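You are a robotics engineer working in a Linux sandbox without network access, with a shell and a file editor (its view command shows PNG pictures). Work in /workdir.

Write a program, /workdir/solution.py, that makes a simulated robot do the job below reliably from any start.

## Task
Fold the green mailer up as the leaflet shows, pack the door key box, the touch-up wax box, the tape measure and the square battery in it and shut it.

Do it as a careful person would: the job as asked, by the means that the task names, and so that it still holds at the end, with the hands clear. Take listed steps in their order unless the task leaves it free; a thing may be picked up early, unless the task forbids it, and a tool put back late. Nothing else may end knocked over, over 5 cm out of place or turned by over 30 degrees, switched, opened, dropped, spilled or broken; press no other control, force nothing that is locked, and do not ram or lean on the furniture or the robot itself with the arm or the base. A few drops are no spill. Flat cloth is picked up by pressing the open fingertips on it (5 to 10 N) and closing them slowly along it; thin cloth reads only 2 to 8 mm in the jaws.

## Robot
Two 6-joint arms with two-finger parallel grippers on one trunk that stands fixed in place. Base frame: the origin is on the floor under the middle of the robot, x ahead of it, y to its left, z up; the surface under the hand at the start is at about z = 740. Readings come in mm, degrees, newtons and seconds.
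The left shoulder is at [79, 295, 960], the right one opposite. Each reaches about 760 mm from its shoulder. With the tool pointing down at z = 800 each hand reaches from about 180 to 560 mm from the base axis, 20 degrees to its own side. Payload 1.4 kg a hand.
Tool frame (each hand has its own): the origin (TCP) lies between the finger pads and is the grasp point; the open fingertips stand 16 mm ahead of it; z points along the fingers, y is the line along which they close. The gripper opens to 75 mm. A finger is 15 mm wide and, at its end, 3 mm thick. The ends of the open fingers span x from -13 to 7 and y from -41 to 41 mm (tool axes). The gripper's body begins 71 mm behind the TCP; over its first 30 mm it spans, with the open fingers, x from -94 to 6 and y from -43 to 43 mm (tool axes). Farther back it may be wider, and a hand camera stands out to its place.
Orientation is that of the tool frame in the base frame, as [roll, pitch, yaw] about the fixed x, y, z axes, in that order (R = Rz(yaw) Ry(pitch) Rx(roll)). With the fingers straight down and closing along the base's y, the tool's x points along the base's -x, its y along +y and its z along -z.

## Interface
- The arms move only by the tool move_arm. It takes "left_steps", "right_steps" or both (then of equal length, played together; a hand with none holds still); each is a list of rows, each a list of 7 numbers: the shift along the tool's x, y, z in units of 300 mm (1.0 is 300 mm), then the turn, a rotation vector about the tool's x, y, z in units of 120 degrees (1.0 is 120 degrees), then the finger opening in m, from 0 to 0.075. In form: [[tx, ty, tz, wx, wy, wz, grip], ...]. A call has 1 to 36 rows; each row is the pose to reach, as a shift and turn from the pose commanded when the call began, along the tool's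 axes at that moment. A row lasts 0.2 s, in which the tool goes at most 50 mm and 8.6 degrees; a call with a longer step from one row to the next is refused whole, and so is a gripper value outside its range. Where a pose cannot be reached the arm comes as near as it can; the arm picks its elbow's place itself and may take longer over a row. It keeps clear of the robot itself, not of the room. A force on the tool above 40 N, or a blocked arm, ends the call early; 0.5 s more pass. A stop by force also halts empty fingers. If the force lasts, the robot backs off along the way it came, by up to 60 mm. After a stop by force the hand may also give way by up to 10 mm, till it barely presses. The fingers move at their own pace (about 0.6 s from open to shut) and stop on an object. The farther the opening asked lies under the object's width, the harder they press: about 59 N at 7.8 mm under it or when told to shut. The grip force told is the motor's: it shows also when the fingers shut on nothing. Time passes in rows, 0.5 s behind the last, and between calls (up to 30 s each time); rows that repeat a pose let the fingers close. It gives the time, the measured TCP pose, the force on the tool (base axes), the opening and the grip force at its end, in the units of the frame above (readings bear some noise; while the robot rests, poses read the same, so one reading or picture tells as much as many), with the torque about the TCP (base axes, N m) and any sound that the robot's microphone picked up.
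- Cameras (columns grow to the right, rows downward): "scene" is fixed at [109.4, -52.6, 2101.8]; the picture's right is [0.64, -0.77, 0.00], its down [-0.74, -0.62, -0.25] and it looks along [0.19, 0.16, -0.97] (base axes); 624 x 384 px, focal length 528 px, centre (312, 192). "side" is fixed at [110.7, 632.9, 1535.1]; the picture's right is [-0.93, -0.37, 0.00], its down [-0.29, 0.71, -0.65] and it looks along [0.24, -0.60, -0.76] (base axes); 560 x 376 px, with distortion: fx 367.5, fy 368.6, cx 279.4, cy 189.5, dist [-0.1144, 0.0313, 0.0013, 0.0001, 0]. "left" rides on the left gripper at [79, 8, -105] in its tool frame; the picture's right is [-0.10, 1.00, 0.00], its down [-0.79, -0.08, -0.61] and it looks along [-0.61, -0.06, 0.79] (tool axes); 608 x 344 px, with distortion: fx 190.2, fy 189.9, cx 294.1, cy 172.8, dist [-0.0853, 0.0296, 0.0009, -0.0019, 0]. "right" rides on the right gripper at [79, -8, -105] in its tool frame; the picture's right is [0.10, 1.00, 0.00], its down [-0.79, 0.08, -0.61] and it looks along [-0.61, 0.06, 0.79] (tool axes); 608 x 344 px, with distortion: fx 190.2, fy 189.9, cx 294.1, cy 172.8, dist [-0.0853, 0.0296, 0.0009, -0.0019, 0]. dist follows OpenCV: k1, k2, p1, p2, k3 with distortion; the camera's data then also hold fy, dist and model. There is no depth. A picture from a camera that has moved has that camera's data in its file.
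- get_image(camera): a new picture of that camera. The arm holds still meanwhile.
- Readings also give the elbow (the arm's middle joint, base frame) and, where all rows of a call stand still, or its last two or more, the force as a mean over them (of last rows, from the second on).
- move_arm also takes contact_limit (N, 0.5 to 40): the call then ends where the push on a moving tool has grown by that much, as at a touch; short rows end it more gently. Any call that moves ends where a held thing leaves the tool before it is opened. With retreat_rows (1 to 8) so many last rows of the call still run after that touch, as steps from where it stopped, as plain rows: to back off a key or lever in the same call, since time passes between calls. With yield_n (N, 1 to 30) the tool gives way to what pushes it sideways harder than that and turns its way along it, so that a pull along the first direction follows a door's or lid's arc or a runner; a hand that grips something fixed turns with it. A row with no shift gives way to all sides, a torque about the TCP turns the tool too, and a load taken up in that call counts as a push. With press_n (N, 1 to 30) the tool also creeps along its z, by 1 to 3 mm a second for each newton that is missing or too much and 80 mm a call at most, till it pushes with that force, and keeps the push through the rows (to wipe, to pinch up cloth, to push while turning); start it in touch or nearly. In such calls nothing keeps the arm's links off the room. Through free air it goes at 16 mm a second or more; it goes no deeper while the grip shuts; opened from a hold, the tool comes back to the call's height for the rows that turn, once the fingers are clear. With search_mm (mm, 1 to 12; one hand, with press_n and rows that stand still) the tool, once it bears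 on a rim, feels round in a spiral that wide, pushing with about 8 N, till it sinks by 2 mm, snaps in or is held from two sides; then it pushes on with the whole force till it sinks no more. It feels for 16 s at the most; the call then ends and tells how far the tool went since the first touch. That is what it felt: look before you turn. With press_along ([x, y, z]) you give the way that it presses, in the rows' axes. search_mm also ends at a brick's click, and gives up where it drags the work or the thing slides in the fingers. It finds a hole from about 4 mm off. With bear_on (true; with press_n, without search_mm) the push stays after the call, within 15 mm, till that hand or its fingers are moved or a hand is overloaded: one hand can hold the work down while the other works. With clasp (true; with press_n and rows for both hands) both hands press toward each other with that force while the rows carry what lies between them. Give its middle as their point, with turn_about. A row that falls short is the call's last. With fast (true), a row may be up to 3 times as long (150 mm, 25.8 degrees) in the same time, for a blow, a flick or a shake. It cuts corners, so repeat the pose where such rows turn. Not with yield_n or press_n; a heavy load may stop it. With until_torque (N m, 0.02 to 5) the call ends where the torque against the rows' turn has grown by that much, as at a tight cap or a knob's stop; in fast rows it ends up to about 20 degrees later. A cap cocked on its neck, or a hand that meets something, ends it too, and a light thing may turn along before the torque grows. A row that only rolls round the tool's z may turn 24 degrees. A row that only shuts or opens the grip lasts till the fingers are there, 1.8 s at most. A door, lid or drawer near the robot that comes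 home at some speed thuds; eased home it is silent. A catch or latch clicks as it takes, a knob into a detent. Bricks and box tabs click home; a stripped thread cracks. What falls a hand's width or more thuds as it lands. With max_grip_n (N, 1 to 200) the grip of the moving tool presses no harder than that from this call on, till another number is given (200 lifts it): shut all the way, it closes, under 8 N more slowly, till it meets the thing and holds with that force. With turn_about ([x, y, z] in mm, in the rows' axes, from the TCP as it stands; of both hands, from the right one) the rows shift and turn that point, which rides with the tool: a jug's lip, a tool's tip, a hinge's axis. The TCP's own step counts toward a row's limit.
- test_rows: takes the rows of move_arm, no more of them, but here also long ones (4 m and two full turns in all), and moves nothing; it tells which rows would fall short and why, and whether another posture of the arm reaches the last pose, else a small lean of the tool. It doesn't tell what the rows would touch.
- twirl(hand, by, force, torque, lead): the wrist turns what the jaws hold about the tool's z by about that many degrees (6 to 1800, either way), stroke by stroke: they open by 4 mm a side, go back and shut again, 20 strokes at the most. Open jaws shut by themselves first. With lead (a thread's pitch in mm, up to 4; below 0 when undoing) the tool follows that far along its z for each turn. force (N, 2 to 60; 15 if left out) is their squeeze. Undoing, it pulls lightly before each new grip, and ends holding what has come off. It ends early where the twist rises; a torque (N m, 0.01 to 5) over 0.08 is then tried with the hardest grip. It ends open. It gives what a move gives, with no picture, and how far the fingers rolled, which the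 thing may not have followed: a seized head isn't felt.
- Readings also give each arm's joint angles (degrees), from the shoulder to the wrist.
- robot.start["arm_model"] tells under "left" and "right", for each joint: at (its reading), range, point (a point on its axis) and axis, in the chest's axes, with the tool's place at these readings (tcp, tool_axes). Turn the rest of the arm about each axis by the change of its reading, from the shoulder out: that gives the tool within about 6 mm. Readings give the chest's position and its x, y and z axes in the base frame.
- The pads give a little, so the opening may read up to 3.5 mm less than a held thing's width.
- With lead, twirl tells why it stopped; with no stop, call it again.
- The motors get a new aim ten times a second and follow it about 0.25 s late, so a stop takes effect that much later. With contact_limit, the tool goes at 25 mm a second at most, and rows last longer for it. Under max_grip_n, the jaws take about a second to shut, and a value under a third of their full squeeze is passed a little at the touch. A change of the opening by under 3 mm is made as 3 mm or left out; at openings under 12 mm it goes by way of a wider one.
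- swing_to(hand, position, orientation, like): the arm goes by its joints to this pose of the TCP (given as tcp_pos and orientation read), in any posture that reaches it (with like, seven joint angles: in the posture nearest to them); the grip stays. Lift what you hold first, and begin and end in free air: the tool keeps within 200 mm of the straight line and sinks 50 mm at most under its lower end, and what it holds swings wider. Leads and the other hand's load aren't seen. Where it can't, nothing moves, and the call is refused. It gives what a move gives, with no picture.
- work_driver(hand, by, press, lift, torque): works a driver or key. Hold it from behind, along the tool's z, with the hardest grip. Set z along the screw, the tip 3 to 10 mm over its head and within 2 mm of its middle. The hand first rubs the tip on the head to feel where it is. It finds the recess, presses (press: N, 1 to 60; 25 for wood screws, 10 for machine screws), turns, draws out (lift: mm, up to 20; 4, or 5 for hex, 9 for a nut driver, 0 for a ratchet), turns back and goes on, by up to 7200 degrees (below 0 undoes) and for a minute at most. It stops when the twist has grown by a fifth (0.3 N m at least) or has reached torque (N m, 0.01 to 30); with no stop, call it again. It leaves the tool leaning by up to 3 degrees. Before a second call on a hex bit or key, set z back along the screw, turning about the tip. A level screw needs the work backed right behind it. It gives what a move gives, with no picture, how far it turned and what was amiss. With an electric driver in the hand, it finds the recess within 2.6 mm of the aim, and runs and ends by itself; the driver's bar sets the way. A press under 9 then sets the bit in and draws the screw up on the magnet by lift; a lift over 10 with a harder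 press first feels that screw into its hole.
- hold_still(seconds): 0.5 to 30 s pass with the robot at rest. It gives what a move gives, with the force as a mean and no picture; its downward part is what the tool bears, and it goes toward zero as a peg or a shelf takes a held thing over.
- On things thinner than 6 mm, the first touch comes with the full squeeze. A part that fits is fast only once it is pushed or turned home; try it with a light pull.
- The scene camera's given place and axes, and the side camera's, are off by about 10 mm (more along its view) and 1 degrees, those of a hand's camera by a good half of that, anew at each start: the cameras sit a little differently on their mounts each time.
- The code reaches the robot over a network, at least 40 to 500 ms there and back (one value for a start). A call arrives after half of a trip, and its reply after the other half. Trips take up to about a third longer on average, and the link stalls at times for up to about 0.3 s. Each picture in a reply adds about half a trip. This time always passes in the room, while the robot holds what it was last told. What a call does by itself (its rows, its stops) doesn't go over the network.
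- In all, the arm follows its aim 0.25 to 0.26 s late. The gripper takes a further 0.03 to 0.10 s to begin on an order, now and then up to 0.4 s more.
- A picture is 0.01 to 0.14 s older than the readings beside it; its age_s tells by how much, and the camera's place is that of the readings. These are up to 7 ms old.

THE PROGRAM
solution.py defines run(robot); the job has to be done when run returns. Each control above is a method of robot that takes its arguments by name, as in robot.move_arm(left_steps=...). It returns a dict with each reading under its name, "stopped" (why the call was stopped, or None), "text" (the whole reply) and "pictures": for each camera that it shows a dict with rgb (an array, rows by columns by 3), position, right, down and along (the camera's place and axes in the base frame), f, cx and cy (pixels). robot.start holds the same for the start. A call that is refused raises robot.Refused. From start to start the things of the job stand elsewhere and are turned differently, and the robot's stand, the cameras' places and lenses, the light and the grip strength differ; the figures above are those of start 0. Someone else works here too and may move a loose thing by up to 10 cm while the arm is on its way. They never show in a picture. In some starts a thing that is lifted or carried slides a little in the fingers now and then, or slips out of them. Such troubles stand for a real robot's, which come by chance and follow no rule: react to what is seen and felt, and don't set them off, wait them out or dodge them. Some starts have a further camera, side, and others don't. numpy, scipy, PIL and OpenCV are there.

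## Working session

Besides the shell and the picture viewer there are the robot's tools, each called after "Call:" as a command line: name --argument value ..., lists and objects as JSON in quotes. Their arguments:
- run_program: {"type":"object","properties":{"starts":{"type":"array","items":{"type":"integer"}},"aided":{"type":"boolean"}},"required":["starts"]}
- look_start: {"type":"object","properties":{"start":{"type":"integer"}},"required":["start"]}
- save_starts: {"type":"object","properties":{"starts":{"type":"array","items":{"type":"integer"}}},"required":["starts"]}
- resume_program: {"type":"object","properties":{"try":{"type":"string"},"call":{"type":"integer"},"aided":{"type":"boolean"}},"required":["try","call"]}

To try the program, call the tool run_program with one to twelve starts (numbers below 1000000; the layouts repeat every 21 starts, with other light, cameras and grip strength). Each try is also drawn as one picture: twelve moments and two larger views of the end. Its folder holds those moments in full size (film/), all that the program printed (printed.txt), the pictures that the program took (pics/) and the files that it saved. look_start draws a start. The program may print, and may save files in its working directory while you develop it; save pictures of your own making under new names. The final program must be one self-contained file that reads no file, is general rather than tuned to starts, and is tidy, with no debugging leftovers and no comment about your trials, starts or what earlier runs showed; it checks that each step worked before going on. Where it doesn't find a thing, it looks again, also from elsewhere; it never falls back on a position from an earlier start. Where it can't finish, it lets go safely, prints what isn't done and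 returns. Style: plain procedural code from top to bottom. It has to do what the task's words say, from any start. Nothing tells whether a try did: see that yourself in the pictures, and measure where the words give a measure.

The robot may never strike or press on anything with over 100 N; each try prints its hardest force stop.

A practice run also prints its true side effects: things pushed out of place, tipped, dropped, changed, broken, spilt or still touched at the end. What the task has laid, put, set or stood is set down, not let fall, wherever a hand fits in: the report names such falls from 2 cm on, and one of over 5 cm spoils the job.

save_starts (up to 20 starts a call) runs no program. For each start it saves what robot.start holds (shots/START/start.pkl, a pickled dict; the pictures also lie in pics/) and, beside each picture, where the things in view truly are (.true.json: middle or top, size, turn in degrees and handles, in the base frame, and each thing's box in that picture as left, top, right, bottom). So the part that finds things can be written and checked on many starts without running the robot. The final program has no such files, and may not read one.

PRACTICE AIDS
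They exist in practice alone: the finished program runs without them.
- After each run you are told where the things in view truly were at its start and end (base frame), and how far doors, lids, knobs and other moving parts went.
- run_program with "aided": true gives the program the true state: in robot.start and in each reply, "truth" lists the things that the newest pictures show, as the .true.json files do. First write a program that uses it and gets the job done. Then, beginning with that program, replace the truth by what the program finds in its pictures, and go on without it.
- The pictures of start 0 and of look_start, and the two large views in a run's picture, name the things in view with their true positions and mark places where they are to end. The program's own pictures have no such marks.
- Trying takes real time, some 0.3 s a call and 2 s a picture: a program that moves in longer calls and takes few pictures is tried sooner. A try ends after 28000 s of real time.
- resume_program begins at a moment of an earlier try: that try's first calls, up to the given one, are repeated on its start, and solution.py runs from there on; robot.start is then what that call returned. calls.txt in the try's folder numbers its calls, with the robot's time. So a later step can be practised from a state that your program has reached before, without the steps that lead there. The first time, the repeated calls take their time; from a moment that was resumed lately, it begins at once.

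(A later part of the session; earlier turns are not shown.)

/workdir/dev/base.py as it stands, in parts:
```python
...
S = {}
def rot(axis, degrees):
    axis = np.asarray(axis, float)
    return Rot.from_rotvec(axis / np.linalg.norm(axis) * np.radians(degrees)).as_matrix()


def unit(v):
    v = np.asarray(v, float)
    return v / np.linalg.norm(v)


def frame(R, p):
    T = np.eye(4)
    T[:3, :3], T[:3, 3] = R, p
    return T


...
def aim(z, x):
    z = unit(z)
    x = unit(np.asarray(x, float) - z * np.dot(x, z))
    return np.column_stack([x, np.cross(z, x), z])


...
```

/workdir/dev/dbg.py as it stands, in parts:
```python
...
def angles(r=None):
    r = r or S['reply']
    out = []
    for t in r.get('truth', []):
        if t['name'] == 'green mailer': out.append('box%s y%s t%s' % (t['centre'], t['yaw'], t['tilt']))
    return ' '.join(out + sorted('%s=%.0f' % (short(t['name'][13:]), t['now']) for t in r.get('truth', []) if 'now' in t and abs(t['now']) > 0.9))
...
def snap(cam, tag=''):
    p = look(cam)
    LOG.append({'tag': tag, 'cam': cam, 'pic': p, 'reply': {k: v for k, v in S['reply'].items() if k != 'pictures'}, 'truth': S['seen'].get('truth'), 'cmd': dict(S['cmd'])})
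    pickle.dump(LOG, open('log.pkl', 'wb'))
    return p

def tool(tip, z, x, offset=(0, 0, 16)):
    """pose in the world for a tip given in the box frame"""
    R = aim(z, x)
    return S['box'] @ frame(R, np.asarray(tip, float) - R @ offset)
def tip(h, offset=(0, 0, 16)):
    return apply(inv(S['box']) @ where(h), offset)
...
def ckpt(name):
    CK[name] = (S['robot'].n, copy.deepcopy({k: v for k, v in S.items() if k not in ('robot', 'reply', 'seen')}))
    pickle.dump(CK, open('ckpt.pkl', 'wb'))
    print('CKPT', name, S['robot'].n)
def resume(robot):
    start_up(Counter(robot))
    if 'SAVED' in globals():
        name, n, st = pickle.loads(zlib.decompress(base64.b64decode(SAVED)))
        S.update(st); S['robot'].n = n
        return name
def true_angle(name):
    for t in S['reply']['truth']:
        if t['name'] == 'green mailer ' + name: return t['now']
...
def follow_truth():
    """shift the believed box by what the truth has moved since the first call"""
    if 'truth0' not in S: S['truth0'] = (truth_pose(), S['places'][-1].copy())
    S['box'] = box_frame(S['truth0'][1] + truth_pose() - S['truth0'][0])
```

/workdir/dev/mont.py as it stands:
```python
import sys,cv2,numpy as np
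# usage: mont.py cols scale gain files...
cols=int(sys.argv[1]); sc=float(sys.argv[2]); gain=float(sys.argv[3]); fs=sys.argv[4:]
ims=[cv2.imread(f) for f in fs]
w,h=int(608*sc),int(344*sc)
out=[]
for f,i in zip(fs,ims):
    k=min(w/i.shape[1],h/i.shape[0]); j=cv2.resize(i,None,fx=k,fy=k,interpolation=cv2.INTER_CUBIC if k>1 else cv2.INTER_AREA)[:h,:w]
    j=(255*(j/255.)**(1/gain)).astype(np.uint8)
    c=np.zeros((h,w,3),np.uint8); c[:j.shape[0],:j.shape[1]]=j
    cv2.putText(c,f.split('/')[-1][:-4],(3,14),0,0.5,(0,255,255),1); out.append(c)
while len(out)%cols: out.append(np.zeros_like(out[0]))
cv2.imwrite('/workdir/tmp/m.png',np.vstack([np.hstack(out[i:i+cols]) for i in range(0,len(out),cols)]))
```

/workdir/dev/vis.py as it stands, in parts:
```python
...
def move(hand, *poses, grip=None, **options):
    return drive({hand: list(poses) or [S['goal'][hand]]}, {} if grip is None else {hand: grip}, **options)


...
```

```bash
cd /workdir/dev; cat vis.py dbg.py e5.py mk.py
```

```text
FINGER = np.array([(-47.1, 1.9, -35.2), (-16.1, -0.2, -0.7), (-3.3, -0.4, 12.8), (5.1, -0.4, 13.4), (8.4, 1.4, 14.5),
                   (7.9, 6.9, -13.9), (8.3, 21.7, -50.3), (11.3, 21.2, -61.0)])


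def nudged(T, x):
    return frame(Rot.from_rotvec(x[3:6], degrees=True).as_matrix() @ T[:3, :3], T[:3, 3] + x[:3])


def solve(residuals, x, sigma, scale, rounds=4, centre=None):
    """Robust Gauss-Newton fit with a Gaussian prior. Gives the estimate and its covariance."""
    centre = np.zeros(len(x)) if centre is None else centre
    prior = 1 / np.asarray(sigma, float) ** 2
    for _ in range(rounds):
        r = residuals(x)
        J = np.array([(residuals(x + 0.01 * e) - r) / 0.01 for e in np.eye(len(x))]).T
        w = 1 / (scale ** 2 + r ** 2)
        cover = np.linalg.inv(J.T @ (J * w[:, None]) + np.diag(prior))
        x = x - cover @ (J.T @ (w * r) + prior * (x - centre))
    return x, cover


def normals_in_picture(pixels, ahead):
    t = ahead - pixels
    return np.stack([t[:, 1], -t[:, 0]], 1) / (np.linalg.norm(t, axis=1)[:, None] + 1e-9)


def best_step(score, offsets, reach):
    k = np.clip(np.argmax(score * (1 - 0.3 * (offsets / reach) ** 2), 1), 1, len(offsets) - 2)
    i = np.arange(len(k))
    a, b, c = score[i, k - 1], score[i, k], score[i, k + 1]
    return offsets[k] + 0.5 * np.clip(0.5 * (a - c) / np.minimum(a - 2 * b + c, -1e-6), -1, 1), b


def fit_mount(hand, pics):
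    """Find how the hand's camera sits, from the outlines of the open fingers in its pictures."""
    given = inv(pics[0]['tool']) @ camera_frame(pics[0])
    points, ahead = [], []
    for a, b, n in zip(FINGER, FINGER[1:], (8, 6, 1, 1, 7, 9, 5)):
        for side in (1, -1):
            for s in (np.arange(n) + 0.5) / n * 0.8 + 0.1:
                points.append((a + s * (b - a) + [0, 37.5, 0]) * [1, side, 1])
                ahead.append(points[-1] + side * unit(b - a) * [1, side, 1])
    rgb = cv2.GaussianBlur(np.mean([p['rgb'] for p in pics], 0).astype(np.float32), (0, 0), 0.7)
    light = rgb[..., 1] + 1.5 * np.maximum(0, rgb[..., 1] - (rgb[..., 0] + rgb[..., 2]) / 2)

    def outline(x):
        pixels = project(pics[0], nudged(given, x), points)[0]
        return pixels, normals_in_picture(pixels, project(pics[0], nudged(given, x), ahead)[0])

    def contrast(x):
        pixels, n = outline(x)
        outside, inside = sample(light, pixels + 3 * n), sample(light, pixels - 3 * n)
        return np.minimum((outside - inside) / (outside + inside + 10), 0.25).mean()

    x = max((np.array([a, b, c, 0, 0, 0.0]) for a in range(-15, 16, 3) for b in range(-9, 10, 3) for c in range(-18, 19, 3)), key=contrast)
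    for reach in (5, 3, 2, 2):
        pixels, n = outline(x)
        offsets = np.arange(-reach - 1, reach + 1.01, 0.5)
        profile = sample(light, pixels[:, None] + offsets[None, :, None] * n[:, None])
        shift, _ = best_step(profile[:, 4:] - profile[:, :-4], offsets[2:-2], 10 * reach)
        found = pixels + shift[:, None] * n
        x, _ = solve(lambda x: ((project(pics[0], nudged(given, x), points)[0] - found) * n).sum(1), x, [10] * 3 + [0.6] * 3, max(0.4, reach / 5))
    S['mount'][hand] = nudged(given, x)
    return np.median(np.abs(shift))


def own_fingers(pic):
    """Mask of what the gripper hides in its own camera's picture."""
    mask = np.zeros(pic['rgb'].shape[:2], np.float32)
    if pic['name'] in HANDS:
        finger = np.vstack([FINGER, [(11, 22, -68), (-40, 22, -68), (-80, 0, -50)]]) + [0, pic['width'] / 2, 0]
        body = [(12, -45, -60), (12, 45, -60), (5, 52, -90), (-20, 52, -140), (-20, -52, -140), (5, -52, -90)]
        for shape in (finger, finger * [1, -1, 1], body):
            cv2.fillPoly(mask, [np.round(project(pic, S['mount'][pic['name']], shape)[0]).astype(np.int32)], 1)
    return cv2.dilate(mask, np.ones((9, 9)))


def green_share(pic):
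    """How much of each pixel is green card, from 0 to 1."""
    rgb = pic['rgb'].astype(np.float32)
    g = (rgb[..., 1] - (rgb[..., 0] + rgb[..., 2]) / 2) / (rgb.sum(-1) + 15)
    smooth = cv2.blur(g, (5, 5))
    low = np.percentile(smooth, 25)
    card = smooth[smooth > low + 0.06]
    high = np.percentile(card, 50) if len(card) > 200 else low + 0.14
    return np.clip((g - low) / (high - low), 0, 1).astype(np.float32)


EDGE_PANEL, EDGE_POINT, EDGE_NORMAL = edge_samples()


def fit_flat(pic, C, sigma, reaches=(25, 16, 10, 6, 4, 3, 3), skip=()):
    """Refine the camera's frame C, given in the box frame, on the outline of the flat blank."""
    keep = ~((np.abs(np.abs(EDGE_POINT[:, 1]) - 55.5) < 3) & (np.abs(EDGE_POINT[:, 0]) < 136)) & ~np.isin(EDGE_PANEL, skip)
    P, N = EDGE_POINT[keep].copy(), EDGE_NORMAL[keep]
    P[:, 2] = np.where(((C[:3, 3] - P) * N).sum(1) > 0, 0, CARD)
    green, hidden = green_share(pic), own_fingers(pic)
    size = np.array(green.shape[::-1])
    x = np.zeros(6)
    for reach in reaches:
        pixels, depth = project(pic, nudged(C, x), P)
        n = normals_in_picture(pixels, project(pic, nudged(C, x), P + np.cross(N, Z))[0])
        n *= np.sign(((project(pic, nudged(C, x), P + N)[0] - pixels) * n).sum(1))[:, None]
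        offsets = np.arange(-reach - 3, reach + 3.01, 0.5)
        run = np.cumsum(sample(green, pixels[:, None] + offsets[None, :, None] * n[:, None]), 1)
        shift, strength = best_step((2 * run[:, 6:-6] - run[:, :-12] - run[:, 12:]) / 6, offsets[6:-6] + 0.25, reach)
        found = pixels + shift[:, None] * n
        ok = (strength > 0.4) & (depth > 20) & (found > 4).all(1) & (found < size - 5).all(1) & (sample(hidden, found) < 0.01)
        miss = lambda x: ((project(pic, nudged(C, x), P[ok])[0] - found[ok]) * n[ok]).sum(1)
        x, cover = solve(miss, x, sigma, max(0.7, reach / 4))
    return nudged(C, x), cover, int((np.abs(miss(x)) < 1.0).sum())


def gravity_share(q):
    upper, fore = np.sin(np.radians([q[1], q[1] + q[2] - 13.76]))
    return upper + 0.57 * fore - 1.3, fore - 0.85


def joint_error(q, e):
    shoulder, elbow = gravity_share(q)
    return e[:6] + np.array([0, e[9] * shoulder, e[10] * elbow, 0, 0, 0])


def true_pose(hand, q, e=None):
    e = S['error'][hand] if e is None else e
    T = pose_for(hand, q + joint_error(q, e))
    T[:3, 3] += e[6:9]
    return T @ nudged(np.eye(4), e[11:17])


def joints_to_read(hand, T):
    e = S['error'][hand]
    T = T @ inv(nudged(np.eye(4), e[11:17]))
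    T[:3, 3] -= e[6:9]
    q = joints_for(hand, T)[0]
    return q - joint_error(q - e[:6], e)


def where(hand):
    return true_pose(hand, joints_for(hand, reading(hand))[0])


def photo(camera):
    pic = dict(look(camera), name=camera)
    if camera in HANDS:
        pic.update(tool=reading(camera), width=S['reply'][camera + '_gripper_width'], q=joints_for(camera, reading(camera))[0])
    return pic


ERROR_SIGMA = np.array([1.0, 2, 2.5, 3, 2, 1.5, 4, 4, 4, 1.0, 1.5, 0.7, 0.5, 0.7, 0.3, 0.3, 0.3])


def box_frame(x):
    return frame(rot(Z, x[2]), [x[0], x[1], TABLE])


def fit_arms():
    """Fit the joint errors of both arms and the blank's places to all sightings so far."""
    count = len(ERROR_SIGMA)

    def residuals(x):
        out = []
        for hand, q, place, C, weight in S['sightings']:
            e = x[count * HANDS.index(hand):][:count]
            D = inv(box_frame(x[2 * count + 3 * place:])) @ true_pose(hand, q, e) @ S['mount'][hand]
            out.append(weight @ np.r_[D[:3, 3] - C[:3, 3], turn_of(D @ inv(C))])
        return np.concatenate(out)

    x = np.r_[S['error']['left'], S['error']['right'], np.ravel(S['places'])]
    centre = np.r_[np.zeros(2 * count), np.ravel(S['places'])]
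    x, _ = solve(residuals, x, np.r_[ERROR_SIGMA, ERROR_SIGMA, [100] * 3 * len(S['places'])], 1.5, 5, centre)
    S['error'] = {'left': x[:count], 'right': x[count:2 * count]}
    S['places'] = list(x[2 * count:].reshape(-1, 3))
    S['box'] = box_frame(S['places'][-1])
    return residuals(x)


def sight_blank(pic, **options):
    hand = pic['name']
    guess = inv(S['box']) @ true_pose(hand, pic['q']) @ S['mount'][hand]
    C, cover, hits = fit_flat(pic, guess, [30] * 3 + [8] * 3, **options)
    if hits >= 60:
        lever = np.eye(6)
        lever[:3, 3:] = -np.radians(np.cross(np.eye(3), C[:3, 3] - (C @ inv(S['mount'][hand]))[:3, 3])).T * -1
        noise = lever @ np.diag([0.8] * 3 + [0.2] * 3) ** 2 @ lever.T
        S['sightings'].append((hand, pic['q'], len(S['places']) - 1, C, np.linalg.inv(np.linalg.cholesky(4 * cover + noise))))
    return hits


def drive(paths, grips=None, step=25.0, turn=5.0, rest=0, **options):
    """Take the true hands through lists of poses, making up for joint errors and joint friction."""
    hands = list(paths)
    last = {h: S['goal'][h] for h in hands}
    state = {h: joints_for(h, reading(h))[0] for h in hands}
    lead = {h: joints_for(h, S['cmd'][h])[0] - state[h] for h in hands}
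    rows = {h: [] for h in hands}
    for k in range(max(len(p) for p in paths.values())):
        goal = {h: paths[h][min(k, len(paths[h]) - 1)] for h in hands}
        n = max(max(np.linalg.norm(goal[h][:3, 3] - last[h][:3, 3]) / step,
                    np.linalg.norm(turn_of(inv(last[h]) @ goal[h])) / turn) for h in hands)
        n = max(1, int(np.ceil(n)))
        for h in hands:
            for i in range(n):
                q = joints_to_read(h, blend(last[h], goal[h], (i + 1) / n))
                friction = np.array([0.3, np.clip(1.15 + 0.9 * gravity_share(q)[0], 0.8, 1.4), 0.65, 0.68, 0.7, 0.76])
                moving = np.abs(q - state[h]) > 0.08
                lead[h] = np.where(moving, friction * np.sign(q - state[h]), np.clip(lead[h], -friction, friction))
                state[h] = np.where(moving, q, state[h])
                rows[h].append(pose_for(h, state[h] + lead[h]))
        last = goal
    stopped = play(rows, grips, step=48.0, turn=8.4, rest=rest, **options)
    for h in hands:
        S['goal'][h] = where(h) if stopped else last[h]
    return stopped


def move(hand, *poses, grip=None, **options):
    return drive({hand: list(poses) or [S['goal'][hand]]}, {} if grip is None else {hand: grip}, **options)


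def start_up(robot):
    begin(robot)
    S['error'] = {h: np.zeros(len(ERROR_SIGMA)) for h in HANDS}
    S['goal'] = {h: reading(h) for h in HANDS}
    S['mount'], S['sightings'] = {}, []

import pickle
np.set_printoptions(precision=1, suppress=True, linewidth=200)
DOWN = np.diag([-1., 1, -1])
LOG = []
def truth():
    return {t['name'].replace('green mailer ', ''): t for t in S.get('seen', S['reply']).get('truth', [])}
def true_box(r=None):
    t = {t['name']: t for t in (r or S['reply'])['truth']}['green mailer']
    return frame(rot(Z, t['yaw']), [t['centre'][0], t['centre'][1], 740.0])
def short(n):
    return ''.join(w[0] for w in n.split()).upper() if ' ' in n else n
def angles(r=None):
    r = r or S['reply']
    out = []
    for t in r.get('truth', []):
        if t['name'] == 'green mailer': out.append('box%s y%s t%s' % (t['centre'], t['yaw'], t['tilt']))
    return ' '.join(out + sorted('%s=%.0f' % (short(t['name'][13:]), t['now']) for t in r.get('truth', []) if 'now' in t and abs(t['now']) > 0.9))
def show(tag, *hands):
    r = S['reply']
    for h in hands:
        T = reading(h); C = S['cmd'][h]
        print(tag, h[0], 't%.1f' % r['clock'], 'p', T[:3, 3], 'p-cmd', T[:3, 3] - C[:3, 3], 'rot', C[:3, :3] @ turn_of(inv(C) @ T), 'F', np.array(r[h + '_ft_force']), 'w', r[h + '_gripper_width'], r['stopped'] or '')
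def snap(cam, tag=''):
    p = look(cam)
    LOG.append({'tag': tag, 'cam': cam, 'pic': p, 'reply': {k: v for k, v in S['reply'].items() if k != 'pictures'}, 'truth': S['seen'].get('truth'), 'cmd': dict(S['cmd'])})
    pickle.dump(LOG, open('log.pkl', 'wb'))
    return p

def tool(tip, z, x, offset=(0, 0, 16)):
    """pose in the world for a tip given in the box frame"""
    R = aim(z, x)
    return S['box'] @ frame(R, np.asarray(tip, float) - R @ offset)
def tip(h, offset=(0, 0, 16)):
    return apply(inv(S['box']) @ where(h), offset)
def tell(tag, *hands):
    r = S['reply']
    for h in hands:
        G = apply(inv(S['box']) @ S['goal'][h], [0, 0, 16])
        print(tag, h[0], 't%.0f' % r['clock'], 'tip', tip(h), 'goal', G, 'F', np.array(r[h + '_ft_force']) @ S['box'][:3, :3], 'w', r[h + '_gripper_width'], r['stopped'] or '', r.get('sound') or '')
def calibrate():
    t = {t['name']: t for t in S['reply']['truth']}['green mailer']
    S['places'] = [np.array([t['centre'][0], t['centre'][1], t['yaw']])]
    S['box'] = box_frame(S['places'][0])
    c = S['box'][:3, 3]
    park = {'left': frame(DOWN, [300, 330, 900]), 'right': frame(DOWN, [300, -330, 900])}
    drive({h: [park[h]] for h in HANDS}, step=35, turn=6)
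    for h in HANDS:
        s = 1 if h == 'left' else -1
        pics = []
        for d, z, x in (([20, 60 * s, 100], [0, 0, -1], [-1, 0, 0]), ([0, -30 * s, 60], [0, -0.4 * s, -1], [-1, 0, 0]), ([20, 70 * s, 60], [0.1, -0.3 * s, -1], [0, s, 0]), ([-50, 20 * s, 60], [0.4, 0, -1], [-1, 0.5 * s, 0])):
            move(h, frame(aim(z, x), c + d), rest=1, step=35, turn=6)
            pics.append(photo(h))
        print('mount', fit_mount(h, pics), S['mount'][h][:3, 3], [sight_blank(p) for p in pics])
        move(h, park[h], step=35, turn=6)
    r = fit_arms()
    print('res', np.abs(r).max(), np.std(r), S['places'], S['error'])
def save_state():
    print('STATE', repr({k: S[k] for k in ('places',)}))
    pickle.dump({k: v for k, v in S.items() if k not in ('robot', 'reply', 'seen')}, open('state_%d.pkl' % S['reply']['clock'], 'wb'))
def test(h, *poses):
    rows = [inv(S['cmd'][h]) @ T for T in poses]
    r = S['robot'].test_rows(**{h + '_steps': [[*map(float, M[:3, 3] / 300), *map(float, turn_of(M) / 120), S['grip'][h] / 1000] for M in rows]})
    return r
import copy, base64, zlib
CK = {}
class Counter:
    def __init__(s, robot, n=0): s.robot, s.n, s.start, s.Refused = robot, n, robot.start, robot.Refused
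    def __getattr__(s, name):
        def f(**k):
            s.n += 1
            return getattr(s.robot, name)(**k)
        return f
def ckpt(name):
    CK[name] = (S['robot'].n, copy.deepcopy({k: v for k, v in S.items() if k not in ('robot', 'reply', 'seen')}))
    pickle.dump(CK, open('ckpt.pkl', 'wb'))
    print('CKPT', name, S['robot'].n)
def resume(robot):
    start_up(Counter(robot))
    if 'SAVED' in globals():
        name, n, st = pickle.loads(zlib.decompress(base64.b64decode(SAVED)))
        S.update(st); S['robot'].n = n
        return name
def true_angle(name):
    for t in S['reply']['truth']:
        if t['name'] == 'green mailer ' + name: return t['now']
def truth_pose():
    loc = {'front wall': (0, -54), 'back wall': (0, 54), 'right outer wall': (88.3, 0), 'left outer wall': (-88.3, 0)}
    t = {t['name']: t for t in S['reply']['truth']}['green mailer']
    return np.array([t['centre'][0], t['centre'][1], t['yaw']])
def follow_truth():
    """shift the believed box by what the truth has moved since the first call"""
    if 'truth0' not in S: S['truth0'] = (truth_pose(), S['places'][-1].copy())
    S['box'] = box_frame(S['truth0'][1] + truth_pose() - S['truth0'][0])

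def run(robot):
    resume(robot)
    follow_truth()
    move('right', tool([45, 0, 30], [-0.4, 0, -1], [0, -1, 0]), tool([200, 0, 120], [-0.4, 0, -1], [0, -1, 0]))
    def pose(a, w, z, va=-41):
        R = rot(X, -a) @ aim([0, 0, -1], [-1, 0, 0])
        s = np.sign(R[1, 1])
        return S['box'] @ frame(R, np.array([-40, va, z]) - R @ [0, s * w / 2, 13.5])
    def both():
        follow_truth()
        w = S['reply']['left_gripper_width']
        print('   tips', tip('left', (0, w / 2, 13.5))[1:], tip('left', (0, -w / 2, 13.5))[1:], 'w', w, S['reply']['left_grasp_force'], 'F', np.array(S['reply']['left_ft_force']) @ S['box'][:3, :3], angles(), S['reply']['stopped'] or '')
    for roll, depth, g in ((-2.5, -38, 12), (-2.5, -45, 18)):
        print(roll, depth, g)
        move('left', pose(roll, 75, 30), pose(roll, 75, 10), grip=75, max_grip_n=200, rest=1)
        move('left', pose(roll, 75, depth), rest=1, step=5); both()
        move('left', grip=0, max_grip_n=g, rest=3); both()
        for a in (5, 10, 15, 20, 25, 30, 35, 40):
            move('left', pose(a, S['reply']['left_gripper_width'], depth), rest=0, turn=2); both()
            if true_angle('front wall') < 2: break
        snap('left')
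        if true_angle('front wall') > 8: break
        move('left', pose(a, S['reply']['left_gripper_width'], 30))
    ckpt('up')
    move('left', grip=75, rest=3); both()
    S['reply'] = robot.hold_still(seconds=3); both()
import sys, pickle, base64, zlib, glob, py_compile
src = ''.join(open('/workdir/dev/%s.py' % f).read() for f in sys.argv[1].split())
if len(sys.argv) > 2:
    d = glob.glob('/workdir/runs/%s*' % sys.argv[2])[0]
    n, st = pickle.load(open(d + '/ckpt.pkl', 'rb'))[sys.argv[3]]
    src += '\nSAVED = %r\n' % base64.b64encode(zlib.compress(pickle.dumps((sys.argv[3], n, st))))
    print('resume', d.split('/')[-1], n)
open('/workdir/solution.py', 'w').write(src)
py_compile.compile('/workdir/solution.py', doraise=True)
```

View /workdir/start0/pics/000_scene.png

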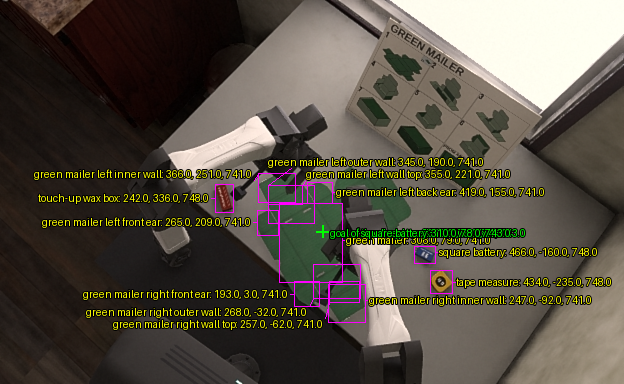

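```bash
cd /workdir; ls runs/012_start13 runs/012_start13/film runs/012_start13/pics; cat runs/012_start13/printed.txt | tail -40; cat shots/13/pics/000_scene.true.json | head -c 5000
```

```text
runs/012_start13:
calls.txt
ckpt.pkl
film
film.png
log.pkl
pics
printed.txt
solution.py

runs/012_start13/film:
00_38s.png
01_48s.png
02_54s.png
03_54s.png
04_60s.png
05_65s.png
06_71s.png
07_77s.png
08_83s.png
09_83s.png
10_90s.png
11_91s.png

runs/012_start13/pics:
045_left.json
045_left.png
062_left.json
062_left.png
-2.5 -38 12
   tips [-40.7   2.5] [-115.5   -0.3] w 74.9 0.1 F [-3.8 -2.7 23.5] box[422.0, -1.0, 741.0] y-81.0 t0 
   tips [-48.3   2.9] [-110.9    0.2] w 62.7 6.6 F [-1.7 -2.5 23.8] box[420.0, -2.0, 741.0] y-81.0 t0 
   tips [-49.5   2.6] [-110.     7.8] w 60.8 14.5 F [-3.7 -8.2 18.2] box[420.0, -2.0, 741.0] y-81.0 t0 FW=8 
   tips [-49.4   2.9] [-108.9   13.9] w 60.5 13.3 F [-3.6 -7.1 18.4] box[420.0, -2.0, 741.0] y-81.0 t0 FW=14 
   tips [-49.2   3. ] [-107.2   19.3] w 60.2 10.7 F [-3.8 -7.6 17.2] box[420.0, -2.0, 741.0] y-81.0 t0 FW=20 
   tips [-49.3   3.3] [-104.7   24.9] w 59.5 7.8 F [-3.1 -6.  15.7] box[420.0, -2.0, 741.0] y-81.0 t0 FW=25 
   tips [-54.3   3.8] [-89.6  21.3] w 39.4 0.1 F [-1.6 -1.6 12.8] box[420.0, -2.0, 742.0] y-81.0 t0 FW=8 
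   tips [-55.4   3.4] [-68.5  11.6] w 15.4 0.0 F [-3.6 -3.5 12.1] box[417.0, -3.0, 742.0] y-81.0 t0 FW=7 
   tips [-54.3   3.9] [-54.3   3.9] w 0.0 0.1 F [ 0.3 -1.5 10.7] box[411.0, -4.0, 742.0] y-80.0 t0 FW=7 
   tips [-55.4   3.6] [-55.4   3.6] w 0.0 0.0 F [ 5.3  4.6 11.9] box[398.0, 5.0, 742.0] y-79.0 t0 FW=7 
-2.5 -45 18
   tips [-56.    1.6] [-130.1   -0.4] w 74.2 0.1 F [ -3.5 -13.1  30.7] box[398.0, 5.0, 744.0] y-79.0 t2 FW=4 
   tips [-56.5   1.5] [-111.1   -1.6] w 54.7 16.0 F [-0.4 -7.3 30.6] box[398.0, 5.0, 744.0] y-79.0 t3 FW=4 
   tips [-55.8   2.2] [-110.     9.2] w 54.7 15.8 F [-1.8 -7.7 28.1] box[399.0, 5.0, 742.0] y-79.0 t0 FW=12 
   tips [-55.9   2.3] [-108.8   14.8] w 54.4 15.5 F [-1.9 -6.9 26. ] box[399.0, 5.0, 742.0] y-79.0 t0 FW=16 
   tips [-55.4   2.7] [-106.9   20.1] w 54.4 14.9 F [-2.5 -5.2 24.7] box[399.0, 5.0, 742.0] y-79.0 t0 FW=21 
   tips [-55.2   3. ] [-104.4   25.3] w 54.1 16.0 F [-2.1 -4.2 22.7] box[399.0, 5.0, 742.0] y-79.0 t0 FW=27 
   tips [-55.    3.3] [-102.2   29.7] w 54.1 16.0 F [-2.5 -4.9 21.5] box[399.0, 5.0, 742.0] y-79.0 t0 FW=31 
   tips [-54.4   3.6] [-98.7  34.2] w 53.8 15.2 F [-3.1 -4.  19.2] box[399.0, 5.0, 741.0] y-78.0 t0 FW=36 
   tips [-55.3   3.6] [-87.7  31.1] w 42.6 0.0 F [-3.1 -3.2 16.4] box[397.0, 5.0, 742.0] y-78.0 t0 FW=12 
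   tips [-56.    3.4] [-56.    3.4] w 0.0 30.7 F [-11.9 -11.2  16.6] box[386.0, 4.0, 742.0] y-77.0 t0 FW=12 
CKPT up 47
   tips [-56.7   7. ] [-95.3  44.6] w 54.1 0.0 F [6.9 6.7 4. ] box[396.0, 1.0, 742.0] y-76.0 t0 FW=12 stopped in row 2 (left hand): the force on the tool passed its limit at 41 N (the readings are from after the stop); the commanded pose is now the measured one
   tips [-59.7   8.1] [-82.1  29. ] w 30.7 0.1 F [2.8 1.6 0.9] box[395.0, 1.0, 742.0] y-76.0 t0 FW=12 
{"time_s": 0.0, "things": [{"name": "green mailer", "centre": [422.0, -1.0, 741.0], "size": [176.0, 108.0, 3.0], "yaw": -81.0, "tilt": 0, "foot_top_z": [740.0, 743.0], "box": [269, 164, 340, 235]}, {"name": "door key box", "centre": [590.0, 307.0, 748.0], "size": [65.0, 40.0, 17.0], "yaw": 7.0, "tilt": 0, "foot_top_z": [740.0, 757.0], "box": [165, 215, 193, 242]}, {"name": "green mailer inside", "top": [426.0, -1.0, 743.0], "size": [132.0, 81.0], "yaw": -81.0}, {"name": "touch-up wax box", "centre": [395.0, 419.0, 748.0], "size": [70.0, 28.0, 17.0], "yaw": -72.0, "tilt": 0, "foot_top_z": [740.0, 757.0], "box": [179, 296, 204, 326]}, {"name": "tape measure", "centre": [575.0, -184.0, 748.0], "size": [44.0, 44.0, 17.0], "yaw": 52.0, "tilt": 0, "foot_top_z": [740.0, 757.0], "box": [307, 112, 324, 128]}, {"name": "square battery", "centre": [389.0, -312.0, 748.0], "size": [48.0, 26.0, 17.0], "yaw": 158.0, "tilt": 0, "foot_top_z": [740.0, 757.0], "box": [388, 126, 400, 144]}, {"name": "green mailer right front ear", "centre": [358.0, -121.0, 741.0], "handles": [[365.0, -139.0, 741.0]], "moves": "turns", "axis": [-0.99, -0.15, 0.0], "pivot": [352.0, -98.0, 741.0], "now": -0.0, "shut_open": [90.0, 0.0], "box": [340, 176, 361, 199]}, {"name": "green mailer right wall top", "centre": [445.0, -150.0, 741.0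], "moves": "turns", "axis": [-0.99, -0.15, 0.0], "pivot": [444.0, -146.0, 741.0], "now": 0.0, "shut_open": [90.0, 0.0], "box": [323, 148, 353, 170]}, {"name": "green mailer right outer wall", "centre": [440.0, -118.0, 741.0], "moves": "turns", "axis": [-0.99, -0.15, 0.0], "pivot": [436.0, -89.0, 741.0], "now": -0.0, "shut_open": [90.0, 0.0], "box": [310, 149, 353, 186]}, {"name": "green mailer right inner wall", "centre": [450.0, -181.0, 741.0], "handles": [[453.0, -202.0, 741.0]], "moves": "turns", "axis": [-0.99, -0.15, 0.0], "pivot": [445.0, -153.0, 741.0], "now": 0.0, "shut_open": [90.0, 0.0], "box": [325, 138, 364, 168]}, {"name": "green mailer front wall", "centre": [341.0, -14.0, 741.0], "moves": "turns", "axis": [-0.15, 0.99, 0.0], "pivot": [369.0, -10.0, 741.0], "now": 0.0, "shut_open": [90.0, 0.0], "box": [301, 187, 356, 247]}, {"name": "green mailer right back ear", "centre": [519.0, -97.0, 741.0], "handles": [[518.0, -115.0, 741.0]], "moves": "turns", "axis": [-0.99, -0.15, 0.0], "pivot": [518.0, -73.0, 741.0], "now": 0.0, "shut_open": [90.0, 0.0], "box": [294, 144, 318, 164]}, {"name": "green mailer back wall", "centre": [505.0, 11.0, 741.0], "moves": "turns", "axis": [0.15, -0.99, 0.0], "pivot": [476.0, 7.0, 741.0], "now": -0.0, "shut_open": [90.0, 0.0], "box": [254, 153, 309, 210]}, {"name": "green mailer right lid wing", "centre": [600.0, -74.0, 741.0], "handles": [[614.0, -92.0, 741.0]], "moves": "turns", "axis": [-0.99, -0.15, 0.0], "pivot": [595.0, -53.0, 741.0], "now": 0.0, "shut_open": [90.0, 0.0], "box": [265, 127, 293, 154]}, {"name": "green mailer left front ear", "centre": [325.0, 94.0, 741.0], "handles": [[326.0, 112.0, 741.0]], "moves": "turns", "axis": [0.99, 0.15, 0.0], "pivot": [327.0, 70.0, 741.0], "now": -0.0, "shut_open": [90.0, 0.0], "box":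 [291, 235, 317, 257]}, {"name": "green mailer left outer wall", "centre": [405.0, 115.0, 741.0], "moves": "turns", "axis": [0.99, 0.15, 0.0], "pivot": [409.0, 86.0, 741.0], "now": -0.0, "shut_open": [90.0, 0.0], "box": [255, 211, 300, 252]}]}
```

```bash
cd /workdir; cat dev/e4.py | head -20; cat > dev/e7.py <<'EOF'

def run(robot):
    resume(robot)
    follow_truth()
    B = np.array([2, 37.5, 13.5])
    def pose(u, z, lean=15, v=-78):
        return tool([u, v, z], [np.sin(np.radians(lean)), 0, -np.cos(np.radians(lean))], [0, -1, 0], B)
    def arc(a, r, lean=15):
        return pose(-85 - r * np.cos(np.radians(a)), 1.45 + r * np.sin(np.radians(a)), lean)
    def both(tag=''):
        follow_truth()
        print(tag, 'B', tip('left', B), 'F', np.array(S['reply']['left_ft_force']) @ S['box'][:3, :3], angles(), (S['reply']['stopped'] or '')[:40], S['reply'].get('sound') or '')
    move('left', pose(-139, 60), pose(-139, 15), grip=75, rest=1)
    snap('left')
    move('left', pose(-139, -5), rest=1, step=5); both('down')
    move('left', pose(-113, -3), rest=1, step=5); both('in')
    for a in (10, 20, 30, 40, 50, 60, 70):
        move('left', arc(a, 28), step=3); both(a)
        if a > 20 and (true_angle('left front ear') or 0) < 3: break
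    move('left', arc(a, 70), rest=2); both('off')
    snap('left')
    move('left', pose(-145, 40), pose(-145, 3), rest=1); both('low')
    ckpt('low')
    for top in (60, 90, 110, 130, 150):
        move('left', *[arc(a, 36, 30) for a in range(2, top, 10)], arc(top, 36, 30), step=10, rest=1); both('at %d' % top)
        move('left', *[arc(a, 36, 30) for a in range(top, 0, -10)], step=10, rest=1); both('back')
    S['reply'] = robot.hold_still(seconds=10); both('later')
    snap('left')
EOF
python3 dev/mk.py "base cam model vis dbg e7" 009 held
```

```text
def run(robot):
    begin(robot)
    B = true_box()
    rng = np.random.default_rng(int(B[0, 3]))
    park = {'left': frame(DOWN, [280, 430, 930]), 'right': frame(DOWN, [280, -430, 930])}
    play({h: [park[h]] for h in HANDS})
    snap('scene', 'scene')
    for h in HANDS:
        s = 1 if h == 'left' else -1
        n = 0
        while n < 14:
            p = apply(B, [rng.uniform(-120, 120), rng.uniform(-80, 100), rng.uniform(50, 130)])
            az = np.degrees(np.arctan2(p[1] - 300 * s, p[0] - 60))
            lean = 0 if n < 3 else 30
            T = frame(rot(Z, az) @ rot(Y, rng.uniform(-lean, lean / 2)) @ rot(X, rng.uniform(-lean, lean)) @ rot(Z, rng.uniform(-90, 90) * (n > 2)) @ DOWN, p)
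            if joints_for(h, T)[1] < 5 or p[0] > 520: continue
            if (T[:3, 3] - 100 * T[:3, 2] + 90 * T[:3, 0])[2] < 830 or (T[:3, 3] - 70 * T[:3, 2] - 95 * T[:3, 0])[2] < 790: continue
            if min(joints_for(h, blend(S['cmd'][h], T, k / 8))[1] for k in range(8)) < 1:
                go(h, frame(rot(Z, az) @ DOWN, [350, 150 * s, 870]))
resume 009_start13 21
```

Call:
resume_program --try "009_start13" --call 21 --aided true

```text
start 13: the program ran to its end; ended at 102 s after 25 calls; force stops 0; side effects: welcome box is still touched; picture: runs/013_start13/film.png
truly, at the start (base frame, mm): green mailer middle [422.0, -1.0, 741.0], turned -81.0 degrees; door key box middle [590.0, 307.0, 748.0], turned 7.0 degrees; green mailer inside top [426.0, -1.0, 743.0], turned -81.0 degrees; touch-up wax box middle [395.0, 419.0, 748.0], turned -72.0 degrees; tape measure middle [575.0, -184.0, 748.0], turned 52.0 degrees; square battery middle [389.0, -312.0, 748.0], turned 158.0 degrees; green mailer right front ear middle [358.0, -121.0, 741.0], turned to -0.0 degrees (shut 90.0, open 0.0); green mailer right wall top middle [445.0, -150.0, 741.0], turned to 0.0 degrees (shut 90.0, open 0.0); green mailer right outer wall middle [440.0, -118.0, 741.0], turned to -0.0 degrees (shut 90.0, open 0.0); green mailer right inner wall middle [450.0, -181.0, 741.0], turned to 0.0 degrees (shut 90.0, open 0.0); green mailer front wall middle [341.0, -14.0, 741.0], turned to 0.0 degrees (shut 90.0, open 0.0); green mailer right back ear middle [519.0, -97.0, 741.0], turned to 0.0 degrees (shut 90.0, open 0.0); green mailer back wall middle [505.0, 11.0, 741.0], turned to -0.0 degrees (shut 90.0, open 0.0); green mailer right lid wing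 middle [600.0, -74.0, 741.0], turned to 0.0 degrees (shut 90.0, open 0.0); green mailer left front ear middle [325.0, 94.0, 741.0], turned to -0.0 degrees (shut 90.0, open 0.0); green mailer left outer wall middle [405.0, 115.0, 741.0], turned to -0.0 degrees (shut 90.0, open 0.0)
truly, at the end (base frame, mm): green mailer middle [419.0, -7.0, 741.0], turned -75.0 degrees; door key box middle [590.0, 307.0, 748.0], turned 7.0 degrees; green mailer inside top [423.0, -6.0, 743.0], turned -75.0 degrees; touch-up wax box middle [395.0, 419.0, 748.0], turned -72.0 degrees; tape measure middle [575.0, -184.0, 748.0], turned 52.0 degrees; square battery middle [389.0, -312.0, 748.0], turned 158.0 degrees; green mailer left front ear middle [311.0, 76.0, 742.0], turned to 0.0 degrees (shut 90.0, open 0.0); green mailer right outer wall middle [450.0, -121.0, 741.0], turned to 0.0 degrees (shut 90.0, open 0.0); green mailer left outer wall middle [388.0, 106.0, 741.0], turned to 0.0 degrees (shut 90.0, open 0.0); green mailer front wall middle [339.0, -29.0, 741.0], turned to 0.0 degrees (shut 90.0, open 0.0); green mailer back wall middle [499.0, 15.0, 741.0], turned to 0.0 degrees (shut 90.0, open 0.0); green mailer left wall top middle [379.0, 137.0, 741.0], turned to -0.0 degrees (shut 90.0, open 0.0); green mailer right front ear middle [369.0, -134.0, 742.0], turned to 0.0 degrees (shut 90.0, open 0.0); green mailer right wall top middle [458.0, -152.0, 742.0], turned to -0.0 degrees (shut 90.0, open 0.0); green mailer right back ear middle [526.0, -91.0, 742.0], turned to 0.0 degrees (shut 90.0, open 0.0); green mailer left inner wall middle [371.0, 168.0, 741.0], turned to -0.0 degrees (shut 90.0, open 0.0)
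truly, parts that move: green mailer right front ear turns from 90 (shut) to 0 (open) degrees: -0 at the start, -0 to -0 on the way, 0 at the end; green mailer right wall top turns from 90 (shut) to 0 (open) degrees: 0 at the start, 0 to 0 on the way, -0 at the end; green mailer right outer wall turns from 90 (shut) to 0 (open) degrees: -0 at the start, -0 to -0 on the way, 0 at the end; green mailer right inner wall turns from 90 (shut) to 0 (open) degrees: 0 at the start, 0 to 0 on the way, -0 at the end; green mailer front wall turns from 90 (shut) to 0 (open) degrees: 0 at the start, 0 to 0 on the way, 0 at the end; green mailer right back ear turns from 90 (shut) to 0 (open) degrees: 0 at the start, 0 to 0 on the way, 0 at the end; green mailer back wall turns from 90 (shut) to 0 (open) degrees: -0 at the start, -0 to -0 on the way, 0 at the end; green mailer right lid wing turns from 90 (shut) to 0 (open) degrees: 0 at the start, 0 to 0 on the way, 0 at the end
down B [-140.   -79.1    1.4] F [-2.1  0.1  8. ] box[422.0, -1.0, 741.0] y-81.0 t0  
in B [-138.6  -79.5    1.4] F [-9.1 -3.2  6.7] box[422.0, -1.0, 741.0] y-81.0 t0  
10 B [-131.9  -82.2    3.3] F [-3.9 -0.3 -2.2] box[422.0, -2.0, 741.0] y-81.0 t0 LFE=1  
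20 B [-133.4  -80.9    4.8] F [-3.4  1.2 -4.1] box[422.0, -3.0, 741.0] y-80.0 t0 LFE=3  
30 B [-132.1  -82.     8.9] F [-3.5  0.5 -3.4] box[421.0, -4.0, 741.0] y-79.0 t0 LFE=7  
40 B [-132.3  -80.3   13.7] F [-4.6 -0.9 -3.3] box[420.0, -5.0, 741.0] y-77.0 t0 LFE=13  
50 B [-130.9  -81.    15.4] F [-4.   1.8 -4.1] box[419.0, -7.0, 741.0] y-76.0 t0 LFE=14  
60 B [-110.1  -77.5   24.3] F [-0.4  1.6 -2.7] box[419.0, -8.0, 741.0] y-75.0 t0  
off B [-119.3  -79.3   62.9] F [ 3.9  2.3 -0.5] box[419.0, -8.0, 741.0] y-75.0 t0  
low B [-146.3  -79.9    3.3] F [0.9 0.4 1.8] box[419.0, -8.0, 741.0] y-75.0 t0  
CKPT low 34
at 60 B [-108.4  -75.4   29.5] F [-0.7  0.1 -4.4] box[419.0, -8.0, 741.0] y-75.0 t0  
back B [-122.4  -78.7    8.6] F [ 1.2 -1.2  3.2] box[419.0, -8.0, 741.0] y-75.0 t0  
at 90 B [-86.2 -77.   37.6] F [-3.5 -3.7  1.4] box[419.0, -8.0, 741.0] y-75.0 t0  
back B [-120.4  -79.1    8.5] F [ 1.1 -0.5  3.3] box[419.0, -7.0, 741.0] y-75.0 t0  
at 110 B [-73.2 -78.8  36.5] F [-2.8 -2.9  1.1] box[419.0, -7.0, 741.0] y-75.0 t0  
back B [-121.   -79.3    8.5] F [ 1.4 -0.4  2.6] box[419.0, -7.0, 741.0] y-75.0 t0  
at 130 B [-63.2 -78.3  30.6] F [-4.6 -2.6  1.9] box[419.0, -7.0, 741.0] y-75.0 t0  
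back B [-120.8  -81.     8.3] F [ 0.6 -1.7  1.9] box[419.0, -7.0, 741.0] y-75.0 t0  
at 150 B [-54.8 -77.9  21.7] F [-4.7 -2.8  1.3] box[419.0, -7.0, 741.0] y-75.0 t0  
back B [-123.3  -78.5    7.8] F [ 2.1 -0.6  3.7] box[419.0, -7.0, 741.0] y-75.0 t0  
later B [-124.   -78.6    7.4] F [ 1.  -0.4  3.5] box[419.0, -7.0, 741.0] y-75.0 t0
```

```bash
cd /workdir; cat >> dev/dbg.py <<'EOF'
def sin(a): return np.sin(np.radians(a))
def cos(a): return np.cos(np.radians(a))
def state(tag, *hands):
    follow_truth()
    r = S['reply']
    print(tag, *['%s%s w%.0f F%s' % (h[0], tip(h, (2, 0, 13.5)).round().astype(int), r[h + '_gripper_width'], (np.array(r[h + '_ft_force']) @ S['box'][:3, :3]).round().astype(int)) for h in hands], angles(), (r['stopped'] or '')[:60], r.get('sound') or '', '(SHORT %s)' % r['text'][r['text'].find('short') - 60:][:200] if 'short' in r['text'] else '')
EOF
cat > dev/e7.py <<'EOF'

def run(robot):
    resume(robot)
    follow_truth()
    T = (2, 0, 13.5)
    wz, wx = unit([-0.35, 0.7, -0.62]), [0.9, 0.45, 0]
    move('right', tool([45, 0, 30], [-0.4, 0, -1], [0, -1, 0]), tool([150, -100, 100], [-0.4, 0, -1], [0, -1, 0]), tool([90, -140, 60], wz, wx, T), grip=0)
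    def pose(a, w, z, va=-41):
        R = rot(X, -a) @ aim([0, 0, -1], [-1, 0, 0])
        s = np.sign(R[1, 1])
        return S['box'] @ frame(R, np.array([-55, va, z]) - R @ [0, s * w / 2, 13.5])
    move('left', pose(-2.5, 75, 30), pose(-2.5, 75, 10), grip=75, max_grip_n=200, rest=1)
    snap('left')
    move('left', pose(-2.5, 75, -38), rest=1, step=5); state('press', 'left')
    move('left', grip=0, max_grip_n=12, rest=3); state('shut', 'left')
    move('left', pose(14, S['reply']['left_gripper_width'], -38), turn=2); state('rolled', 'left')
    move('right', tool([70, -125, 20], wz, wx, T), tool([70, -120, 4], wz, wx, T), rest=1); state('low', 'right')
    move('right', tool([60, -98, 4], wz, wx, T), rest=1, step=5); state('under', 'right')
    snap('side')
    move('left', grip=75, rest=3); state('open', 'left')
    move('left', pose(14, 75, 60), step=10); state('off', 'left')
    hz, hx = [0.4, 0, -1], [0, -1, 0]
    move('left', tool([-50, 10, 80], hz, hx, T), tool([-50, 10, 10], hz, hx, T), grip=40, rest=1)
    move('left', tool([-50, 10, -35], hz, hx, T), step=8); state('hold', 'left')
    snap('right')
    ckpt('under')
    def arc(a, r=42):
        return tool([55, -54 - r * cos(a), 1.5 + r * sin(a)], wz, wx, T)
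    for top in (45, 70, 90, 110, 130, 150):
        move('right', *[arc(a) for a in range(10, top, 10)], arc(top), step=10, rest=1); state('at %d' % top, 'right')
        if top == 110: snap('side')
        move('right', *[arc(a) for a in range(top, 0, -10)], step=10, rest=1); state('back', 'right')
    S['reply'] = robot.hold_still(seconds=10); state('later')
    snap('side')
EOF
python3 dev/mk.py "base cam model vis dbg e7" 009 held
```

```text
resume 009_start13 21
```

Call:
resume_program --try "009_start13" --call 21 --aided true

```text
start 13: the program ran to its end; ended at 121 s after 29 calls; force stops 0; side effects: welcome box is still touched; picture: runs/014_start13/film.png
truly, at the start (base frame, mm): green mailer middle [422.0, -1.0, 741.0], turned -81.0 degrees; door key box middle [590.0, 307.0, 748.0], turned 7.0 degrees; green mailer inside top [426.0, -1.0, 743.0], turned -81.0 degrees; touch-up wax box middle [395.0, 419.0, 748.0], turned -72.0 degrees; tape measure middle [575.0, -184.0, 748.0], turned 52.0 degrees; square battery middle [389.0, -312.0, 748.0], turned 158.0 degrees; green mailer right front ear middle [358.0, -121.0, 741.0], turned to -0.0 degrees (shut 90.0, open 0.0); green mailer right wall top middle [445.0, -150.0, 741.0], turned to 0.0 degrees (shut 90.0, open 0.0); green mailer right outer wall middle [440.0, -118.0, 741.0], turned to -0.0 degrees (shut 90.0, open 0.0); green mailer right inner wall middle [450.0, -181.0, 741.0], turned to 0.0 degrees (shut 90.0, open 0.0); green mailer front wall middle [341.0, -14.0, 741.0], turned to 0.0 degrees (shut 90.0, open 0.0); green mailer right back ear middle [519.0, -97.0, 741.0], turned to 0.0 degrees (shut 90.0, open 0.0); green mailer back wall middle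 [505.0, 11.0, 741.0], turned to -0.0 degrees (shut 90.0, open 0.0); green mailer right lid wing middle [600.0, -74.0, 741.0], turned to 0.0 degrees (shut 90.0, open 0.0); green mailer left front ear middle [325.0, 94.0, 741.0], turned to -0.0 degrees (shut 90.0, open 0.0); green mailer left outer wall middle [405.0, 115.0, 741.0], turned to -0.0 degrees (shut 90.0, open 0.0)
truly, at the end (base frame, mm): green mailer middle [422.0, -5.0, 741.0], turned -81.0 degrees; door key box middle [590.0, 307.0, 748.0], turned 7.0 degrees; green mailer inside top [426.0, -4.0, 743.0], turned -81.0 degrees; touch-up wax box middle [395.0, 419.0, 748.0], turned -72.0 degrees; tape measure middle [575.0, -184.0, 748.0], turned 52.0 degrees; square battery middle [389.0, -312.0, 748.0], turned 158.0 degrees; green mailer left outer wall middle [404.0, 111.0, 742.0], turned to 0.1 degrees (shut 90.0, open 0.0); green mailer right front ear middle [358.0, -125.0, 744.0], turned to -0.0 degrees (shut 90.0, open 0.0); green mailer front wall middle [340.0, -17.0, 744.0], turned to 4.3 degrees (shut 90.0, open 0.0); green mailer left back ear middle [486.0, 115.0, 742.0], turned to 0.0 degrees (shut 90.0, open 0.0); green mailer left wall top middle [399.0, 143.0, 742.0], turned to -0.0 degrees (shut 90.0, open 0.0); green mailer back wall middle [504.0, 8.0, 741.0], turned to 0.0 degrees (shut 90.0, open 0.0); green mailer left front ear middle [325.0, 90.0, 744.0], turned to 0.0 degrees (shut 90.0, open 0.0); green mailer left inner wall middle [394.0, 175.0, 742.0], turned to -0.0 degrees (shut 90.0, open 0.0); green mailer right outer wall middle [440.0, -121.0, 742.0], turned to 0.0 degrees (shut 90.0, open 0.0); green mailer right wall top middle [445.0, -153.0, 742.0], turned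 to 0.0 degrees (shut 90.0, open 0.0)
truly, parts that move: green mailer right front ear turns from 90 (shut) to 0 (open) degrees: -0 at the start, -0 to -0 on the way, -0 at the end; green mailer right wall top turns from 90 (shut) to 0 (open) degrees: 0 at the start, 0 to 0 on the way, 0 at the end; green mailer right outer wall turns from 90 (shut) to 0 (open) degrees: -0 at the start, -0 to 0.1 on the way, 0 at the end; green mailer right inner wall turns from 90 (shut) to 0 (open) degrees: 0 at the start, 0 to 0 on the way, 0 at the end; green mailer front wall turns from 90 (shut) to 0 (open) degrees: 0 at the start, 0 to 18.4 on the way, 4.3 at the end; green mailer right back ear turns from 90 (shut) to 0 (open) degrees: 0 at the start, 0 to 0 on the way, 0 at the end; green mailer back wall turns from 90 (shut) to 0 (open) degrees: -0 at the start, -0 to -0 on the way, 0 at the end; green mailer right lid wing turns from 90 (shut) to 0 (open) degrees: 0 at the start, 0 to 0 on the way, 0 at the end
press l[-56 -78   1] w75 F[-3 -4 24] box[422.0, -1.0, 741.0] y-81.0 t0   
shut l[-57 -79   1] w65 F[-3 -4 25] box[420.0, -2.0, 741.0] y-81.0 t0   
rolled l[-57 -78  10] w62 F[-2 -7 18] box[420.0, -2.0, 741.0] y-81.0 t0 FW=18   
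low r[  83 -128   36] w0 F[2 0 5] box[420.0, -2.0, 741.0] y-81.0 t0 FW=18   (SHORT arm can: row 2 (row 2: the arm would meet the robot's body; short by 21.0 mm and 1.0 degrees)
right joints allow a turn about the tool's z of: [90.0, 0.0]
chest position: [-0.1, 0.1, 959.9]
chest axes)
under r[  70 -105   44] w0 F[ 0 -2 -4] box[420.0, -2.0, 741.0] y-81.0 t0 FW=18   
open l[-57 -83  13] w74 F[ 2 -2 21] box[420.0, -2.0, 741.0] y-81.0 t0 FW=4   
off l[-57 -79  67] w75 F[ 1 -1 -3] box[420.0, -2.0, 742.0] y-81.0 t0 FW=4   
hold l[-53   2  10] w42 F[-10  -6  24] box[421.0, -2.0, 741.0] y-81.0 t0 FW=4   
CKPT under 35
at 45 r[ 68 -91  67] w0 F[-1  0 -6] box[421.0, -2.0, 741.0] y-81.0 t0 FW=4   
back r[  70 -104   41] w0 F[1 0 5] box[421.0, -2.0, 741.0] y-81.0 t0 FW=4   
at 70 r[ 68 -76  75] w0 F[ 0 -1 -5] box[421.0, -3.0, 741.0] y-81.0 t0 FW=4   
back r[  70 -105   43] w0 F[3 1 4] box[421.0, -3.0, 741.0] y-81.0 t0 FW=4   
at 90 r[ 71 -63  78] w0 F[ 0 -4  1] box[421.0, -3.0, 741.0] y-81.0 t0 FW=4   
back r[  69 -104   43] w0 F[2 1 3] box[421.0, -3.0, 741.0] y-81.0 t0 FW=4   
at 110 r[ 72 -49  76] w0 F[ 2 -4  3] box[421.0, -3.0, 741.0] y-81.0 t0 FW=4   
back r[  71 -106   43] w0 F[2 1 3] box[421.0, -3.0, 741.0] y-81.0 t0 FW=4   
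at 130 r[ 72 -36  68] w0 F[ 2 -4  4] box[421.0, -4.0, 741.0] y-81.0 t0 FW=4   
back r[  71 -103   44] w0 F[3 1 4] box[421.0, -4.0, 741.0] y-81.0 t0 FW=4   
at 150 r[ 73 -29  57] w0 F[ 1 -4  3] box[422.0, -4.0, 741.0] y-81.0 t0 FW=4   
back r[  71 -104   44] w0 F[ 3 -1  4] box[422.0, -4.0, 741.0] y-81.0 t0 FW=4   
later box[422.0, -5.0, 741.0] y-81.0 t0 FW=4
```

```bash
cd /workdir; ls runs/014_start13/pics runs/014_start13/film; python3 dev/mont.py 2 1.3 0.7 runs/014_start13/pics/*side.png runs/014_start13/film/04*.png
```

```text
runs/014_start13/film:
00_38s.png
01_49s.png
02_56s.png
03_61s.png
04_68s.png
05_73s.png
06_86s.png
07_92s.png
08_99s.png
09_106s.png
10_121s.png
11_121s.png

runs/014_start13/pics:
033_left.json
033_left.png
041_side.json
041_side.png
048_right.json
048_right.png
059_side.json
059_side.png
069_side.json
069_side.png
```

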